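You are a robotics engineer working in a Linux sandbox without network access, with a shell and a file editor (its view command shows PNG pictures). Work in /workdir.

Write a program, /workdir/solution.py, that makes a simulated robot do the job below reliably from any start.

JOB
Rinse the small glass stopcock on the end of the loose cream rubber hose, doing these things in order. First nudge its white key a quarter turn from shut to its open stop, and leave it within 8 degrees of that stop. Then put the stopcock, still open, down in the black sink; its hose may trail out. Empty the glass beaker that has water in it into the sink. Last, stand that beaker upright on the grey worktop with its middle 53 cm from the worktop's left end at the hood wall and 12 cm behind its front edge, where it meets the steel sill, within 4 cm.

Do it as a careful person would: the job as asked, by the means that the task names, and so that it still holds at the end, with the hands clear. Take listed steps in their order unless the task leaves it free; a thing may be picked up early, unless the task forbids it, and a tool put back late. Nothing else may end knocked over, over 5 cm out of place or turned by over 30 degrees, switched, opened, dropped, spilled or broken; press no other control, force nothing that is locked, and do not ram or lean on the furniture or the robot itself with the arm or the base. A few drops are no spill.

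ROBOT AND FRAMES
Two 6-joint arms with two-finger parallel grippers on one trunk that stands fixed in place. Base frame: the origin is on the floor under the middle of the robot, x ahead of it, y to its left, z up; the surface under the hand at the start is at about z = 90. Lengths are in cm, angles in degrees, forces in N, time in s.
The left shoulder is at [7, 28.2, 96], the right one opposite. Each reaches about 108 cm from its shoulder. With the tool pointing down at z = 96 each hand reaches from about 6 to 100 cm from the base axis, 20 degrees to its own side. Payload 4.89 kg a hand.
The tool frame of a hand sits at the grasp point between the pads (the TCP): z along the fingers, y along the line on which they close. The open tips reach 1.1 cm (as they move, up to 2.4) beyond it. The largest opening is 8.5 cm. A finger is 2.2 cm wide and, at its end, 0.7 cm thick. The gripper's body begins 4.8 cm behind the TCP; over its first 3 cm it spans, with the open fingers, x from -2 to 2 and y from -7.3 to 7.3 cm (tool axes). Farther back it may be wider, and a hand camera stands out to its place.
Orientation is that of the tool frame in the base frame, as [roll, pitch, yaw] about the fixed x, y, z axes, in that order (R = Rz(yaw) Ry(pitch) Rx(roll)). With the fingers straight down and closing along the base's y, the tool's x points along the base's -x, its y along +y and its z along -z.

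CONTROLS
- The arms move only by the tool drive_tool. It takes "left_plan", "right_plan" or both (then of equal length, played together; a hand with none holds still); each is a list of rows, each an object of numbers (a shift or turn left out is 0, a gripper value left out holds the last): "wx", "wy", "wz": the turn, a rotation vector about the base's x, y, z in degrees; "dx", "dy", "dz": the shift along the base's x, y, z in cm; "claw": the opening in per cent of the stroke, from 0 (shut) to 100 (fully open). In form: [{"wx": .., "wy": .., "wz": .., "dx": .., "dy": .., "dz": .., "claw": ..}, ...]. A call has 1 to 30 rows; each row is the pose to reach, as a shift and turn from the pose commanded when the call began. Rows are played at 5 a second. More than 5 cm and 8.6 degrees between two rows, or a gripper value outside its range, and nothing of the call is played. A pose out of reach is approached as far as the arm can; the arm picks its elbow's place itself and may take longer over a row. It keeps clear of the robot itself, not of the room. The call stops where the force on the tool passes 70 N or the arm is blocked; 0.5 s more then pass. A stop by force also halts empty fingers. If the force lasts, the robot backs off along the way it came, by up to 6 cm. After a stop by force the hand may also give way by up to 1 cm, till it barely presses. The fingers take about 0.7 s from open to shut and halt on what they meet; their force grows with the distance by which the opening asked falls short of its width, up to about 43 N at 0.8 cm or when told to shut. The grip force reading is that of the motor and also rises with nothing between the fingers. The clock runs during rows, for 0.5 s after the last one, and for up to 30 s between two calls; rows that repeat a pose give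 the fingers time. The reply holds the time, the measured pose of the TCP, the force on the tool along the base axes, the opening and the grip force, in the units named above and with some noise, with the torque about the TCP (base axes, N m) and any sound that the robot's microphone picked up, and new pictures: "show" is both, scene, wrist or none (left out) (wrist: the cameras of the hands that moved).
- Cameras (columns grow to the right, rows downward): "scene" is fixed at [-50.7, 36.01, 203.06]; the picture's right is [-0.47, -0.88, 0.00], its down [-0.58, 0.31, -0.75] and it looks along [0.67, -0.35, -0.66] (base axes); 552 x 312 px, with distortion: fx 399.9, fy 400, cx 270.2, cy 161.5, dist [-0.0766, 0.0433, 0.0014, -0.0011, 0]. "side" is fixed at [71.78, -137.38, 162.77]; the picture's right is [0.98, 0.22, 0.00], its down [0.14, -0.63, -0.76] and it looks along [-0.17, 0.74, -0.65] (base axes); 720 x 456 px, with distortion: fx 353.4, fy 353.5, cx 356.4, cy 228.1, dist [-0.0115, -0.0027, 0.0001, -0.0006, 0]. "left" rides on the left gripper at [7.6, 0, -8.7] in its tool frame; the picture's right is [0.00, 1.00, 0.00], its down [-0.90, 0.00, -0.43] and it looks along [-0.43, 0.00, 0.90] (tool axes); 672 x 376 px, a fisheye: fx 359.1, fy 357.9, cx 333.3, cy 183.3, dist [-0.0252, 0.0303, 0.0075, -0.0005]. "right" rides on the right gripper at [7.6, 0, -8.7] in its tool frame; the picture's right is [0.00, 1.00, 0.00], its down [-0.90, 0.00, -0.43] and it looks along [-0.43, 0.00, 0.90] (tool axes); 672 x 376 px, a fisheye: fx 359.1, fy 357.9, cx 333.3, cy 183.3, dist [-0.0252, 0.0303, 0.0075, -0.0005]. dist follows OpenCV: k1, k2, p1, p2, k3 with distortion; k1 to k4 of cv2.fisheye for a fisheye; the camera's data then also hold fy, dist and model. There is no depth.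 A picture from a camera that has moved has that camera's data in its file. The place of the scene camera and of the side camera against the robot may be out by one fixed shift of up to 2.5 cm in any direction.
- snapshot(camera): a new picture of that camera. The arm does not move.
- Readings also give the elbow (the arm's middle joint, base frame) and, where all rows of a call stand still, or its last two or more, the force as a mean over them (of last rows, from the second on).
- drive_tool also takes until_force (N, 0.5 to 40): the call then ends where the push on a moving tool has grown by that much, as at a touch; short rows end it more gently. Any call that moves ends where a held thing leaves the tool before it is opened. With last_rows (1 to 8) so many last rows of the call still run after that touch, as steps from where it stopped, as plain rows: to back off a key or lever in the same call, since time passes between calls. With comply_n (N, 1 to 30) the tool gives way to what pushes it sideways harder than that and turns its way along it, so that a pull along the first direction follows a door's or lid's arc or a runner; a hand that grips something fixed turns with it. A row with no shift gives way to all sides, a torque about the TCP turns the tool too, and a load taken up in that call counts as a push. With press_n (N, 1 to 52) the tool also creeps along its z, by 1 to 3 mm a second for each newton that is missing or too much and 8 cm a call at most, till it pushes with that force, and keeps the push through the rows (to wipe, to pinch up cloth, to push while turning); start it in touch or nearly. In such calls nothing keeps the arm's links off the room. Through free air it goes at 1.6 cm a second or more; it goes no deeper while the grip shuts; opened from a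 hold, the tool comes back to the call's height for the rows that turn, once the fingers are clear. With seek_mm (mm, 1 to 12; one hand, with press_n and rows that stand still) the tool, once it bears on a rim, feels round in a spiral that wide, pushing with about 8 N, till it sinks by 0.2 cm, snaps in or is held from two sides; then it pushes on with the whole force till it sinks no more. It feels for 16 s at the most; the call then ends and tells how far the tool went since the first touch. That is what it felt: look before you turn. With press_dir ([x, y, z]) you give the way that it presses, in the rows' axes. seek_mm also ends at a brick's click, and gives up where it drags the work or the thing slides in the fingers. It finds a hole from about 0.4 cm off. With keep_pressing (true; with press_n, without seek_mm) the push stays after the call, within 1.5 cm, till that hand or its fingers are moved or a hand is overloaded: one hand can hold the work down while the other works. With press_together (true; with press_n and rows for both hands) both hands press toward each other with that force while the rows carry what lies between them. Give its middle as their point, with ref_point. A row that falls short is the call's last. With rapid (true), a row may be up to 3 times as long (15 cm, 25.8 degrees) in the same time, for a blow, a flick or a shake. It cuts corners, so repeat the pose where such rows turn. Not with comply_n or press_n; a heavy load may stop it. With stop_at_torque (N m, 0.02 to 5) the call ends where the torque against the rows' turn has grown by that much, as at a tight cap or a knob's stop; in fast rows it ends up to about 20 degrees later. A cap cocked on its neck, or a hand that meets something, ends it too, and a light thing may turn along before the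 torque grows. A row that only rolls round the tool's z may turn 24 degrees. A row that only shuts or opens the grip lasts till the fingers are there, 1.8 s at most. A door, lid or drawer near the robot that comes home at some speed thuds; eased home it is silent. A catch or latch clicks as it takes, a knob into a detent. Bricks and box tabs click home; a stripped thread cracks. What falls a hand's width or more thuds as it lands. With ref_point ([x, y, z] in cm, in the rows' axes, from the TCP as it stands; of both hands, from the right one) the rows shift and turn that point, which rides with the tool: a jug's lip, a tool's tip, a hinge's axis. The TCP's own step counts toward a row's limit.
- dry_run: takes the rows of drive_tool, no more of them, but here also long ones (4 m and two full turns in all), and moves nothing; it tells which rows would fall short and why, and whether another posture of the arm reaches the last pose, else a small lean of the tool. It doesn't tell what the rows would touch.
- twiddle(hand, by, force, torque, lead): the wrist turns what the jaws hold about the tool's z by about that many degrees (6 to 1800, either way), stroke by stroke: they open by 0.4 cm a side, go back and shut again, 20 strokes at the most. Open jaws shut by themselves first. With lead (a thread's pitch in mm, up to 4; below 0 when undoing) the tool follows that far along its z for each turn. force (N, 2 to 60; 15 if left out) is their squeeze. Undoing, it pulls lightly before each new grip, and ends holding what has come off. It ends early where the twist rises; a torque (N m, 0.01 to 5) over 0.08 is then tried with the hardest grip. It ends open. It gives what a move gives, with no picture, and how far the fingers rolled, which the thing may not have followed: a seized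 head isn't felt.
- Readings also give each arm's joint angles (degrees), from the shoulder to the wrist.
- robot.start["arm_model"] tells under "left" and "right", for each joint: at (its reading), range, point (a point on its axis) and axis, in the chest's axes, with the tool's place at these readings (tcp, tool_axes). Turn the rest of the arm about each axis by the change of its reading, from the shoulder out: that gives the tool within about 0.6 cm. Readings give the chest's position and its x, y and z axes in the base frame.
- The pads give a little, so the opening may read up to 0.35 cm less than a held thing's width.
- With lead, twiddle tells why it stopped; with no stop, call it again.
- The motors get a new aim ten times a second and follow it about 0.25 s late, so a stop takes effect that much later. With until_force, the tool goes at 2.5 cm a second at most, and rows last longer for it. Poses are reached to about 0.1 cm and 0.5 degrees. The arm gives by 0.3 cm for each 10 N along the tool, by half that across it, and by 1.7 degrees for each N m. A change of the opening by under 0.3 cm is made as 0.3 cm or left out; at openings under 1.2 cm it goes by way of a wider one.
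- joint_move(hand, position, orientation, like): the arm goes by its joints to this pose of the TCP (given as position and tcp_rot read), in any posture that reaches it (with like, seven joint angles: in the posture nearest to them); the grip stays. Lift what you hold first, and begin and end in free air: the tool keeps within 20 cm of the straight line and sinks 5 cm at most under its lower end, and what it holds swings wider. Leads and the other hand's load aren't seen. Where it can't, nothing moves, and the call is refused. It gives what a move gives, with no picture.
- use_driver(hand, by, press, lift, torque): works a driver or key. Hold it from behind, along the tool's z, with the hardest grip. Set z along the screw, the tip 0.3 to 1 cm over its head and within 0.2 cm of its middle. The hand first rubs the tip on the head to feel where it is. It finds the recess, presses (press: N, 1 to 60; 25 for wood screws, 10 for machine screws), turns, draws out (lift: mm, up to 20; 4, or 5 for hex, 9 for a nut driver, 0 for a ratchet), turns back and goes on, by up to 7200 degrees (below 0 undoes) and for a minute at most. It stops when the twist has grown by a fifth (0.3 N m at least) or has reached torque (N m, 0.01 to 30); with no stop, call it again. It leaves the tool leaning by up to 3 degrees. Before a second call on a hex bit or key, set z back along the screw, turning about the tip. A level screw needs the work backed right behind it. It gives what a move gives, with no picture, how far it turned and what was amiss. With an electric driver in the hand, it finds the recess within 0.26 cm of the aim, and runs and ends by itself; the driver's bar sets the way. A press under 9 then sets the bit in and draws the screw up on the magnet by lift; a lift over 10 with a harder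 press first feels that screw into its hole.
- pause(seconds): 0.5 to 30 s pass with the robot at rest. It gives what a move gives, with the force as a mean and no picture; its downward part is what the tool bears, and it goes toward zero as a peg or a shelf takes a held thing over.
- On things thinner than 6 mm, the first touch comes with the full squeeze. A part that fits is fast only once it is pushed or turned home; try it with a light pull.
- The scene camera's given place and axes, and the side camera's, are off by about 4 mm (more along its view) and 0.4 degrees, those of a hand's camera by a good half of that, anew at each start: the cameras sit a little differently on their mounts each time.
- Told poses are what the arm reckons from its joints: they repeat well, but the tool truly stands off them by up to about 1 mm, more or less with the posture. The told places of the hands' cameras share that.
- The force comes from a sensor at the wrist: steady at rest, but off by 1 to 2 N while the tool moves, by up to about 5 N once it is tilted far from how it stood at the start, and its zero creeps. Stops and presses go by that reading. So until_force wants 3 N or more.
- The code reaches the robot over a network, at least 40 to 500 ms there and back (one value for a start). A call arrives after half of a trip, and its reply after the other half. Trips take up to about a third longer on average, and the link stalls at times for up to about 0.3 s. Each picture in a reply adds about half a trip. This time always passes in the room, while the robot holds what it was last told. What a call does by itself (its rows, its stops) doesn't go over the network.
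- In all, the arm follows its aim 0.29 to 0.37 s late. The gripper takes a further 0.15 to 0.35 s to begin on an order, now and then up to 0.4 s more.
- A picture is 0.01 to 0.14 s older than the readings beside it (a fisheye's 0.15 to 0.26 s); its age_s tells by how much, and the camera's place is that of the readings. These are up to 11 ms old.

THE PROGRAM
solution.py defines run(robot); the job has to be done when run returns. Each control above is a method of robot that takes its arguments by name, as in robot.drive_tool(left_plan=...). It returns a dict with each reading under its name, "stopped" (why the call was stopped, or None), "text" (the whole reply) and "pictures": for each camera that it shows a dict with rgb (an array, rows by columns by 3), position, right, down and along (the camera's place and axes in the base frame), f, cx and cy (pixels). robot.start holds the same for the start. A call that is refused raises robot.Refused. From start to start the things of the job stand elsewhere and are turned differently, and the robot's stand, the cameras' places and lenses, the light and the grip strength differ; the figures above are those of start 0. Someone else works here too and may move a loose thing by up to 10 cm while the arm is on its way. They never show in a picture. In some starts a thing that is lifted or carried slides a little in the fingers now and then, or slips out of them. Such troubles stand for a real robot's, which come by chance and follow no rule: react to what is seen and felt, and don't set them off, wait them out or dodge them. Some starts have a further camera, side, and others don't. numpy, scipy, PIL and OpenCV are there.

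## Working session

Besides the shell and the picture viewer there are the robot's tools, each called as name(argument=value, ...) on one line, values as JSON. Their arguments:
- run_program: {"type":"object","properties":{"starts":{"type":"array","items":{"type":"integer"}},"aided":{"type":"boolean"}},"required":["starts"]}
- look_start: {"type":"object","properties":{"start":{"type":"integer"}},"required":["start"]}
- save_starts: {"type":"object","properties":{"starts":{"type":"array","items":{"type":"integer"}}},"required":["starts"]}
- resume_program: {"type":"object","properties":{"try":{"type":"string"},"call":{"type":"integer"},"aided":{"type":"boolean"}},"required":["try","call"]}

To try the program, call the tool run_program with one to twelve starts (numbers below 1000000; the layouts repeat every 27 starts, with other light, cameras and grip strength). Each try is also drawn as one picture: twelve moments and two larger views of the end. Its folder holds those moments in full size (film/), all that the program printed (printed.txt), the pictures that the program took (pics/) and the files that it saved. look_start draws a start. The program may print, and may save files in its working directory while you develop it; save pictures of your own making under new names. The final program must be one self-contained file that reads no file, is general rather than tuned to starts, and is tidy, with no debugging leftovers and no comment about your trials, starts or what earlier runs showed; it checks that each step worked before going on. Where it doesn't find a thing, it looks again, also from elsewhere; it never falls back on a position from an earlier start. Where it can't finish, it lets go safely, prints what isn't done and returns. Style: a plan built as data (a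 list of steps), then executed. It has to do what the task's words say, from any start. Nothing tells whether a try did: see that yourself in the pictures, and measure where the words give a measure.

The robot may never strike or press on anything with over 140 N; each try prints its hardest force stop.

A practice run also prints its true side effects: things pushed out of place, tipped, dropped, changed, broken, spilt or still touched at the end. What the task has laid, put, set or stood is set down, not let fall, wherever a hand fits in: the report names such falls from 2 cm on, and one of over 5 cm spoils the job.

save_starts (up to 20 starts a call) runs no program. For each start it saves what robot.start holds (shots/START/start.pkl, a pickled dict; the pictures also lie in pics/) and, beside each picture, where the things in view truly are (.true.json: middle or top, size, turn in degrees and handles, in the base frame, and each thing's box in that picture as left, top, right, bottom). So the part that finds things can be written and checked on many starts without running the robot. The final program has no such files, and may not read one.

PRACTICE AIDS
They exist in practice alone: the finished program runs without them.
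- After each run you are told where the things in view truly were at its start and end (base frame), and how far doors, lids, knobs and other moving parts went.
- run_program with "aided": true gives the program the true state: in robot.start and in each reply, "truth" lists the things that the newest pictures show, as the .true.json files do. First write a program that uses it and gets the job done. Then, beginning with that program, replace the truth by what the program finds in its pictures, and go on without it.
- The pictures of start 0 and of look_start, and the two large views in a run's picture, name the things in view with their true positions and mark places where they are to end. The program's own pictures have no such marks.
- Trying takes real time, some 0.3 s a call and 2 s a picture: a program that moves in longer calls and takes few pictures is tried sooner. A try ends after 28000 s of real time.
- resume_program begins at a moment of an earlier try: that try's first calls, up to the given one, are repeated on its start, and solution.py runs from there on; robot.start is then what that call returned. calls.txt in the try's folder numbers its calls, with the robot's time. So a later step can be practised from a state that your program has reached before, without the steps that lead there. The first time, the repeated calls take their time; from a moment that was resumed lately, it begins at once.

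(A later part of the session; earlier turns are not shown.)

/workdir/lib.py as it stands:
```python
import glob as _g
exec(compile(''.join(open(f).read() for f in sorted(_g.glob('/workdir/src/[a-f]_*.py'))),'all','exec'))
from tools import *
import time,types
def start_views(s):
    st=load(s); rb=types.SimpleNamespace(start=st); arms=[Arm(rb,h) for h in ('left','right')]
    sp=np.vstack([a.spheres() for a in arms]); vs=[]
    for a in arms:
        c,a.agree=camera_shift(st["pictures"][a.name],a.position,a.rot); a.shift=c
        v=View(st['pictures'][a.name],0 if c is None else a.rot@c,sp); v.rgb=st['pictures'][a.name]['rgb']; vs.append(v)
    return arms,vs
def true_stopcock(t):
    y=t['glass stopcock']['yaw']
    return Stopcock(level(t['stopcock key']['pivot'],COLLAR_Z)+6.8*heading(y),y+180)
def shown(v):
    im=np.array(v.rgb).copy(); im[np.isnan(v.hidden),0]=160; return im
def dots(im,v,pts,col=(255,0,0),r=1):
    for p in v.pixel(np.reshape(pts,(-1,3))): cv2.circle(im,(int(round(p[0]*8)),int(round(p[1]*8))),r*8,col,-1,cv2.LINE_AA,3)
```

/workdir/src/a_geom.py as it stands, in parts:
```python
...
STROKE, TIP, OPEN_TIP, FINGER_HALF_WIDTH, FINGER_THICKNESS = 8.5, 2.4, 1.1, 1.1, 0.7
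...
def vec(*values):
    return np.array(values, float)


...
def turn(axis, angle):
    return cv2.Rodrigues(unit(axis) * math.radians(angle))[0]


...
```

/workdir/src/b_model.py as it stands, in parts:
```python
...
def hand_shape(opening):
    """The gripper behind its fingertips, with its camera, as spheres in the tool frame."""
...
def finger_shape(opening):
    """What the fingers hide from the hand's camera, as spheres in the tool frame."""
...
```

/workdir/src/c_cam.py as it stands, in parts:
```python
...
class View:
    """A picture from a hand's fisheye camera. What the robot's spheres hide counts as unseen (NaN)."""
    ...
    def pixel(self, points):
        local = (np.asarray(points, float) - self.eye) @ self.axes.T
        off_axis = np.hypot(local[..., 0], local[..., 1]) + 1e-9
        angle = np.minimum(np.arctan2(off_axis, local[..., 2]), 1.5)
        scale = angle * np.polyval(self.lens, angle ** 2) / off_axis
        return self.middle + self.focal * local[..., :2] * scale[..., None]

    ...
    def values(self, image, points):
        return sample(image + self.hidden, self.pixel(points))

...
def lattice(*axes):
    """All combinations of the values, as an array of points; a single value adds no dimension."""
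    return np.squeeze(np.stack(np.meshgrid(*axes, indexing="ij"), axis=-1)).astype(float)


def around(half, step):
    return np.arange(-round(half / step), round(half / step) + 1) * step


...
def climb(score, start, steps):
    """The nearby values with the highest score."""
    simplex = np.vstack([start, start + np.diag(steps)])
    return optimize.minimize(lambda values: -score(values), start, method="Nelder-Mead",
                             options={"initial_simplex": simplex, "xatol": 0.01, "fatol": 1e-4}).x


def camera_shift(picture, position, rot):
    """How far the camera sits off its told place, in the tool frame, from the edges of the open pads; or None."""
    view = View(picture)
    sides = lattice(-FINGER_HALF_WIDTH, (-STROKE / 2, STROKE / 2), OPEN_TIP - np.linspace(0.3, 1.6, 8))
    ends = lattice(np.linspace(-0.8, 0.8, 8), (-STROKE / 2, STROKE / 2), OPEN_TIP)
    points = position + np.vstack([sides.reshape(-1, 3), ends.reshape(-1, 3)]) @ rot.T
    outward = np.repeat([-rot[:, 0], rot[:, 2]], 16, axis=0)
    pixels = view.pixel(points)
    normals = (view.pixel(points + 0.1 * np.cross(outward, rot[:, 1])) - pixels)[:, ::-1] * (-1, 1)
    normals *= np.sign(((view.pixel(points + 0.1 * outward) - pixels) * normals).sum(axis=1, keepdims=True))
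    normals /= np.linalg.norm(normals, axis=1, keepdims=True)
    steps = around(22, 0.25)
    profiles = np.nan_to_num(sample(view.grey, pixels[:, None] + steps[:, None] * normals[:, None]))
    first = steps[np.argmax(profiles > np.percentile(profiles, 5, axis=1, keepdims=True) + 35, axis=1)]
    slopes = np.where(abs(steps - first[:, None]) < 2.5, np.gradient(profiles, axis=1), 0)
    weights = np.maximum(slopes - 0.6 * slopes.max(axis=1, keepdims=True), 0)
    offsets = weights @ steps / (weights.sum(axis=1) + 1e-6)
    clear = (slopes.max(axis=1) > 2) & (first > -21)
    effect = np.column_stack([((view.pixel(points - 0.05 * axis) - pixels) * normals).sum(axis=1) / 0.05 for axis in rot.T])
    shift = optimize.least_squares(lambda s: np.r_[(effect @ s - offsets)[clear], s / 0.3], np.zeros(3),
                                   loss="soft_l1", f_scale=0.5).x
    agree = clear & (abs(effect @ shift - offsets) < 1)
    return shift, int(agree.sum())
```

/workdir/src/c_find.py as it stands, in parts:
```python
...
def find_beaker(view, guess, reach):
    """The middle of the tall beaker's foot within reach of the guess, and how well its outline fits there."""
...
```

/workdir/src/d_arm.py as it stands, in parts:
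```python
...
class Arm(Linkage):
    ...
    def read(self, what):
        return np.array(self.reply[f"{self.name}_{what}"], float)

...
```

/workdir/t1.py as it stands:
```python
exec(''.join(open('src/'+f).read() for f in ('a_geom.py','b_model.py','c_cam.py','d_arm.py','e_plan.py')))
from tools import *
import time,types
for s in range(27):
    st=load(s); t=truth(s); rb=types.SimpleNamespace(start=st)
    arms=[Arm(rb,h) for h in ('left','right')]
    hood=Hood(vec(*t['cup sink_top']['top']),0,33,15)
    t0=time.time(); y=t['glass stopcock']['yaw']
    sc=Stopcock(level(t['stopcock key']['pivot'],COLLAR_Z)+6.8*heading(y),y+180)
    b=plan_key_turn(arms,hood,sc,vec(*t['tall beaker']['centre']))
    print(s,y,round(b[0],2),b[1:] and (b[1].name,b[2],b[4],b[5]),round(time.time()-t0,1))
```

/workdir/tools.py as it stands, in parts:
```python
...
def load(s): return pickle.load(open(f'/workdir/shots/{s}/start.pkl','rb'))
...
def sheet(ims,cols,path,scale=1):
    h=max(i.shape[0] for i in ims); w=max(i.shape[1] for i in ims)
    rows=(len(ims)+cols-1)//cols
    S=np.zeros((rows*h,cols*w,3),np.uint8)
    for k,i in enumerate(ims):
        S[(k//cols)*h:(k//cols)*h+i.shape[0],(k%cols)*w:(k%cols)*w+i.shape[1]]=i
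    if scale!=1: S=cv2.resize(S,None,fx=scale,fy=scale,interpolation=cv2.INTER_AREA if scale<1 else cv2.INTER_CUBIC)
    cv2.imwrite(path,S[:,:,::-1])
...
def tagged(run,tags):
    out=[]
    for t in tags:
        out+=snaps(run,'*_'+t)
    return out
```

```bash
cd /workdir; cat > /tmp/a.py <<'E'
from lib import *
import warnings; warnings.simplefilter('ignore')
ims=[]
for s in (18,20,3,12,22,26):
    arms,vs=start_views(s)
    for a,v in zip(arms,vs):
        if a.name=='left' and s!=20: continue
        for side in (-1,1):
            c=v.pixel(a.position+a.rot@vec(0,side*4.25,.3)).round().astype(int)
            im=cv2.resize(np.array(v.rgb)[c[1]-40:c[1]+40,c[0]-40:c[0]+40],None,fx=5,fy=5,interpolation=cv2.INTER_CUBIC)
            im=(255*(im/255.)**.6).astype(np.uint8)
            pts=np.vstack([lattice(-1.1,side*4.25,1.1-np.linspace(0.3,1.6,8)),lattice(np.linspace(-1.1,1.1,8),side*4.25,1.1)])
            for p in (v.pixel(a.position+pts@a.rot.T)-(c-40)+.5)*5-.5: cv2.circle(im,tuple(p.round().astype(int)),2,(255,0,0),-1)
            cv2.putText(im,'%d %d'%(s,a.agree),(5,20),0,.7,(255,255,0),2); ims.append(im)
sheet(ims,4,'v/a.png')
E
python - < /tmp/a.py
```

```text
(no output)
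```

View /workdir/v/a.png

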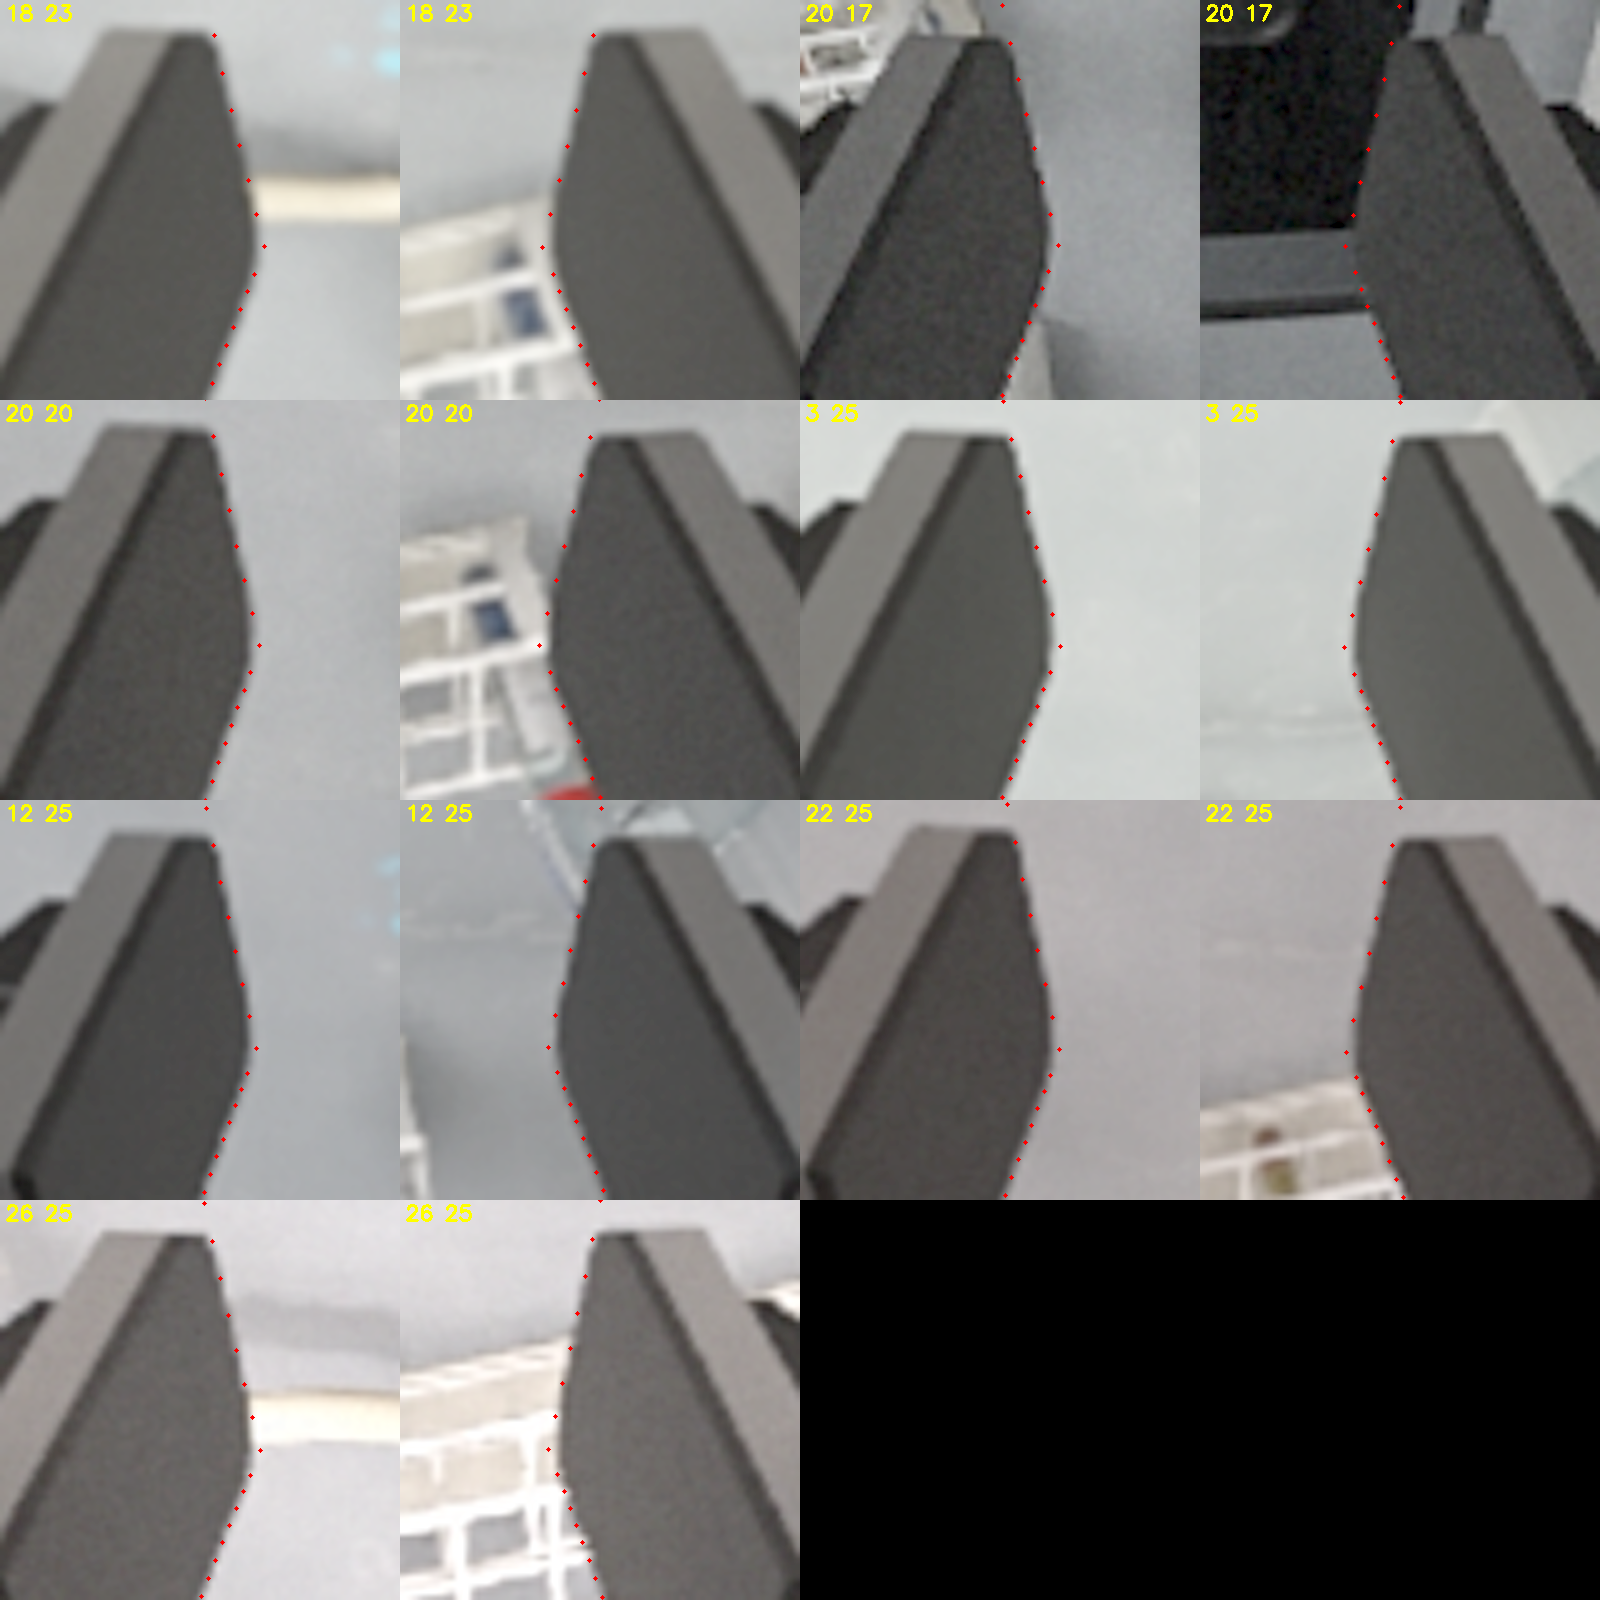

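```bash
cd /workdir; python - <<'E'
s=open('/workdir/src/c_cam.py').read()
s=s[:s.index('def camera_shift')]+'''def camera_shift(picture, position, rot):
    """How far the camera sits off its told place, in the tool frame, and the share of the open pads' outline that agrees."""
    view = View(picture)
    points, outward = [], []
    for side in (-1, 1):
        y = side * STROKE / 2
        for start, end, way in (((-1.1, y, -0.5), (-1.1, y, 0.7), -side * Y), ((-0.7, y, OPEN_TIP), (0.6, y, OPEN_TIP), -side * Y),
                                ((PAD_CORNER, y + 0.1 * side, OPEN_TIP), (PAD_CORNER, y + 0.5 * side, OPEN_TIP), X)):
            points.append(np.linspace(start, end, 8))
            outward.append(np.tile(way, (8, 1)))
    points, outward = np.vstack(points), np.vstack(outward)

    def steps(shift, width):
        inner, outer = (view.values(view.grey, position + (points - shift + side * outward) @ rot.T) for side in (-width, width))
        return np.nan_to_num(outer - inner)

    shifts = lattice(*[around(0.8, 0.08)] * 3).reshape(-1, 1, 3)
    shift = shifts[np.argmax(np.clip(steps(shifts, 0.1), -10, 60).mean(axis=1)), 0]
    shift = climb(lambda s: np.sqrt(np.maximum(steps(s, 0.04), 0) + 1).mean(), shift, (0.04,) * 3)
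    return shift, float(np.mean(steps(shift, 0.07) > np.maximum(15, 0.6 * steps(shift, 0.2))))


'''
open('/workdir/src/c_cam.py','w').write(s)
E
echo "PAD_CORNER=0.9" > src/a_tmp.py
cat > /tmp/a.py <<'E'
import lib
from lib import *
for pc in (.8,.9,1.0):
  lib.PAD_CORNER=pc; C=[];Q=[]
  for s in range(27):
    st=load(s)
    for h in ('right','left'):
        p=vec(*st[h+'_position']); R=Rotation.from_euler('xyz',st[h+'_tcp_rot'],degrees=True).as_matrix()
        c,q=camera_shift(st['pictures'][h],p,R); C.append(c); Q.append(q)
  C=np.array(C);Q=np.array(Q); print(pc,C.mean(0).round(3),C.std(0).round(3),Q.mean().round(3),np.sort(Q)[:10].round(2))
print(np.round([ (np.array(load(s)['pictures']['right']['position'])-load(s)['right_position']) for s in range(6)],2))
E
python - < /tmp/a.py
```

```text
0.8 [-0.113  0.018  0.061] [0.19  0.185 0.306] 0.865 [0.44 0.48 0.48 0.5  0.58 0.65 0.67 0.67 0.73 0.75]
0.9 [-0.038  0.03   0.075] [0.2   0.186 0.328] 0.872 [0.46 0.48 0.48 0.52 0.58 0.62 0.69 0.69 0.77 0.77]
1.0 [0.018 0.031 0.118] [0.205 0.189 0.339] 0.838 [0.42 0.46 0.48 0.48 0.5  0.6  0.65 0.69 0.71 0.71]
[[-7.69 -0.08  8.78]
 [-7.61 -0.14  8.79]
 [-7.59  0.11  8.75]
 [-7.6  -0.1   8.76]
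 [-7.65 -0.07  8.8 ]
 [-7.53 -0.13  8.81]]
```

```bash
cd /workdir; rm src/a_tmp.py; sed -i 's/PAD_CORNER/0.92/g' src/c_cam.py; sed -i "1s/.*/from lib import */; s/^from tools import \*//" t1.py; python t1.py
```

```text
0 55.0 -0.95 ('left', (15, -20, False), (1, 10, 0), (0.3, 5.0, 1.3)) 0.3
1 93.0 0.59 ('left', (15, 20, True), (2, 10, 90), (2.7, 2.8, 2.0)) 0.7
2 171.0 3.9 ('right', (35, 0, False), (2, 10, 0), (2.6, 4.9, 5.1)) 0.6
3 -37.0 3.9 ('right', (35, 0, False), (2, 10, 0), (2.6, 4.9, 5.1)) 0.6
4 22.0 3.71 ('left', (35, 0, False), (2, 10, 0), (2.4, 4.9, 5.1)) 0.4
5 -82.0 3.9 ('right', (35, 0, False), (2, 10, 0), (2.6, 4.5, 5.1)) 0.8
6 -90.0 3.9 ('right', (35, -10, False), (2, 0, 0), (2.6, 5.1, 3.6)) 0.6
7 -175.0 3.5 ('left', (35, 10, False), (1, 10, 0), (2.6, 3.2, 3.5)) 0.2
8 -23.0 2.18 ('left', (15, 20, True), (2, 20, 45), (2.5, 4.4, 3.0)) 0.5
9 84.0 3.9 ('left', (35, 0, False), (2, 10, 0), (2.6, 3.2, 5.1)) 0.5
10 -146.0 3.5 ('left', (35, -10, False), (2, 10, 270), (2.6, 2.8, 3.7)) 0.3
11 139.0 3.9 ('left', (35, 0, False), (2, 10, 0), (2.6, 4.9, 5.1)) 0.3
12 112.0 3.9 ('left', (35, 0, False), (2, 10, 0), (2.6, 4.9, 5.1)) 0.3
13 -11.0 2.18 ('left', (15, 20, True), (2, 20, 45), (2.7, 4.4, 3.0)) 0.5
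14 133.0 3.9 ('left', (35, 0, False), (2, 10, 315), (2.6, 3.8, 4.6)) 0.4
15 -67.0 1.85 ('right', (15, -20, False), (1, 20, 0), (1.9, 4.7, 2.9)) 0.4
16 4.0 2.56 ('left', (35, 0, True), (2, 20, 0), (2.0, 3.8, 3.6)) 0.2
17 175.0 3.9 ('left', (35, -10, False), (2, 0, 0), (2.6, 3.2, 3.6)) 0.5
18 -15.0 0.76 ('left', (15, 20, True), (2, 20, 45), (1.3, 4.4, 3.0)) 0.4
19 96.0 0.4 ('left', (15, -20, False), (0, 20, 0), (1.2, 4.5, 2.2)) 0.3
20 121.0 3.9 ('left', (35, 0, False), (2, 10, 0), (2.6, 4.9, 5.1)) 0.5
21 155.0 3.9 ('left', (35, 0, False), (2, 10, 45), (2.6, 4.8, 4.5)) 0.5
22 -177.0 3.9 ('left', (35, 0, False), (2, 10, 0), (2.6, 4.9, 5.1)) 0.5
23 -144.0 3.9 ('left', (35, 0, False), (2, 10, 0), (2.6, 3.4, 3.7)) 0.5
24 -61.0 3.9 ('right', (35, 0, False), (2, 10, 0), (2.6, 4.9, 5.1)) 0.5
25 54.0 3.25 ('left', (25, -10, False), (2, 10, 0), (2.3, 4.9, 3.4)) 0.5
26 74.0 3.9 ('left', (35, 0, False), (2, 10, 0), (2.6, 4.9, 5.1)) 0.4
```

```bash
cd /workdir; cut -c1-330 runs/006_start0/log.txt | grep -v travel; cut -c1-200 runs/007_start0/log.txt | tail -22; cat > /tmp/a.py <<'E'
from lib import *
import warnings; warnings.simplefilter('ignore')
arms,vs=start_views(0); sh={a.name:a.shift for a in arms}; print(sh)
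for r,tags in (('007_start0',['far','b1','b2','b3','b8','b9']),('006_start0',['after','hold_hover'])):
  for q in tagged(r,tags):
    p,R,o=q['poses'][q['name']]; B=vec(*q['known']['tall beaker']['centre'])
    fs=np.vstack([hand_shape(o),finger_shape(o)]); fs[:,:3]=p+fs[:,:3]@R.T
    v=View(q['pic'],R@sh[q['name']],fs); b,c=find_beaker(v,B+vec(1,1,0),11); print(((b-B)@turn(Z,50))[:2].round(2),round(c,2))
E
python - < /tmp/a.py
```

```text
down t 11.9 left [53.36  5.42 93.4 ] F [-0.7  1.4  0.7] o 3.24 key [48.4, -0.2, 92.2] 0.0 body [50.3, 2.6, 91.1] 55.0 0 
grip t 13.5 left [53.35  5.42 93.39] F [-0.9  1.5  0.9] o 1.63 key [48.4, -0.2, 92.2] 0.0 body [50.3, 2.6, 91.1] 55.0 0 
 t 16.9 right [ 49.3   -2.25 101.52] F [0.4 0.1 0. ] o 0.0 key [48.4, -0.2, 92.2] 0.0 body [50.3, 2.6, 91.1] 55.0 0 
down t 20.6 right [49.32 -2.36 95.52] F [0.4 0.4 0.2] o 0.0 key [48.4, -0.2, 92.2] 0.0 body [50.3, 2.6, 91.1] 55.0 0 
90 t 24.0 right [50.07 -0.56 95.56] F [ 0.4 -0.6 -0.6] o 0.0 key [48.4, -0.2, 92.2] 81.6 body [50.3, 2.6, 91.1] 55.0 0 
last t 26.4 right [49.82 -0.38 95.58] F [ 3.2 -1.4 -0.2] o 0.0 key [48.3, -0.1, 92.2] 90.0 body [50.2, 2.6, 91.1] 55.0 0 
up t 28.9 right [ 50.21  -0.6  100.58] F [ 0.8  0.  -0.5] o 0.0 key [48.4, -0.2, 92.2] 90.0 body [50.3, 2.6, 91.1] 55.0 0 
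end t 35.3 left [53.37  5.43 99.4 ] F [-0.3  1.2 -0.7] o 3.19 key [48.4, -0.2, 92.2] 90.0 body [50.3, 2.6, 91.1] 55.0 0 
grasp (0.7866261415323981, (10, -20, True))
grip t 50.0 left [53.19  5.29 93.35] F [-0.7  0.8  0.3] o 1.68 key [48.4, -0.2, 92.2] 90.0 body [50.3, 2.6, 91.1] 55.0 0 
lay (2.493748940619888, -15, 10, 20, 0, 2, 2.378574532462472e-16)
lifted t 54.2 left [ 53.2    5.25 126.05] F [-0.9  0.7 -1.7] o 1.68 key [48.4, -0.2, 124.9] 90.0 body [50.3, 2.6, 123.8] 55.0 0 
in t 95.8 left [67.5  39.36 81.05] F [ 1.5 -1.4 -1.3] o 1.68 key [74.5, 37.6, 79.6] 90.0 body [71.4, 39.2, 78.8] 165.0 40 
floor t 98.4 left [67.52 39.36 79.41] F [ 0.9 -1.7 -0.9] o 1.68 key [74.5, 37.6, 78.2] 90.0 body [71.4, 39.1, 77.2] 165.0 40 stopped in row 8 (left hand): the force on the tool changed by as much as was asked; the commanded pose now lies on the row's line, as far along as the tool got
released t 100.0 left [67.47 39.26 79.42] F [ 1.1 -2.   0. ] o 3.19 key [74.2, 36.6, 77.7] 90.0 body [71.3, 38.6, 77.1] 162.0 61 
out t 105.4 left [ 58.35  39.27 102.  ] F [ 1.1 -2.  -0.9] o 3.19 key [74.2, 36.6, 77.7] 90.0 body [71.3, 38.6, 77.1] 162.0 61 
end t 112.4 left [ 41.99  27.93 124.99] F [-0.3 -0.4 -0.4] o 3.19 key [74.2, 36.6, 77.7] 90.0 body [71.3, 38.6, 77.1] 162.0 61 
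right_joint angles: [-26.3, -19.5, 0.0, 118.1, -27.8, -16.9, -35.0]
right_elbow: [-6.4, -35.11, 136.1]
chest position: [0.03, 0.01, 96.01]
chest axes: [[1.0, 0.0, -0.0001], [0.0, 1.0, 0.0], [0.0001, 0.0, 1.0]]
roll -35.18923778744185
empty t 125.7 [51.21 11.11 96.83] F [ 0.4  2.8 -1.8] M [-0.01 -0.18 -0.11] o 8.52 0.0 {'centre': [55.1, 15.7, 95.6], 'yaw': 105.0, 'tilt': 0, 'foot_top_z': [90.0, 101.1]} []
gripped t 133.7 [55.07 15.68 96.84] F [ 0.   3.1 -1.5] M [-0.05 -0.18 -0.21] o 7.97 42.1 {'centre': [55.1, 15.7, 95.6], 'yaw': 105.0, 'tilt': 0, 'foot_top_z': [90.0, 101.1]} []
lifted t 138.2 [ 55.06  15.68 104.8 ] F [ 0.   3.1 -5.4] M [ 0.04 -0.2  -0.19] o 7.97 42.8 {'centre': [55.1, 15.7, 103.6], 'yaw': 105.0, 'tilt': 0, 'foot_top_z': [98.0, 109.1]} []
None
40 t 149.0 [ 75.12  32.84 105.  ] F [ 0.4  3.3 -5.5] M [ 0.05 -0.19 -0.22] o 7.97 42.5 {'centre': [75.8, 32.4, 104.0], 'yaw': 98.0, 'tilt': 40, 'foot_top_z': [95.9, 112.1]} []
None
60 t 153.7 [ 75.02  32.97 104.97] F [-0.2  3.8 -5.3] M [ 0.05 -0.2  -0.33] o 7.97 41.8 {'centre': [75.9, 32.3, 104.3], 'yaw': 86.0, 'tilt': 60, 'foot_top_z': [96.3, 112.2]} []
None
80 t 158.8 [ 74.33  33.53 105.06] F [ 0.3  3.9 -4.2] M [ 0.08 -0.24 -0.32] o 7.97 41.5 {'centre': [75.3, 32.8, 104.8], 'yaw': 64.0, 'tilt': 80, 'foot_top_z': [97.9, 111.6]} []
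None
100 t 163.3 [ 73.2   34.48 105.04] F [ 0.4  3.2 -3.6] M [ 0.1  -0.25 -0.22] o 7.97 41.2 {'centre': [74.2, 33.7, 105.2], 'yaw': 36.0, 'tilt': 100, 'foot_top_z': [98.4, 112.0]} []
None
125 t 168.8 [ 71.39  35.96 105.05] F [ 0.1  3.5 -3.5] M [ 0.12 -0.25 -0.26] o 7.97 40.9 {'centre': [72.2, 35.4, 105.7], 'yaw': 11.0, 'tilt': 125, 'foot_top_z': [97.6, 113.8]} []
back t 177.9 [ 73.67  33.84 104.94] F [ 0.7  3.4 -3.3] M [ 0.02 -0.18 -0.14] o 7.97 40.6 {'centre': [73.7, 33.9, 103.7], 'yaw': 105.0, 'tilt': 0, 'foot_top_z': [98.1, 109.2]} []
stopped in row 8 (right hand): the force on the tool changed by as much as was asked; the commanded pose now lies on the row's line, as far along as the tool got
down t 188.7 [4.702e+01 3.000e-02 9.683e+01] F [ 0.6  3.  -1.3] M [-0.04 -0.2  -0.14] o 7.97 40.5 {'centre': [47.0, 0.1, 95.6], 'yaw': 105.0, 'tilt': 0, 'foot_top_z': [90.0, 101.2]} []
end t 197.2 [ 39.2   -9.21 108.85] F [ 0.   3.3 -2. ] M [-0.01 -0.2  -0.22] o 8.52 0.0 {'centre': [47.0, 0.0, 95.6], 'yaw': 105.0, 'tilt': 0, 'foot_top_z': [90.0, 101.1]} []
{'left': array([-0.33036534, -0.21995281,  0.29934164]), 'right': array([-0.21630558, -0.22022567,  0.29997411])}
[ 0.37 -0.26] 0.42
[-0.41 -0.13] 0.46
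[-0.31 -0.  ] 0.48
[-0.3  -0.14] 0.46
[-0.18 -0.15] 0.5
[-0.22 -0.29] 0.41
[10.44 -0.8 ] 0.46
[ 0.04 -0.17] 0.43
```

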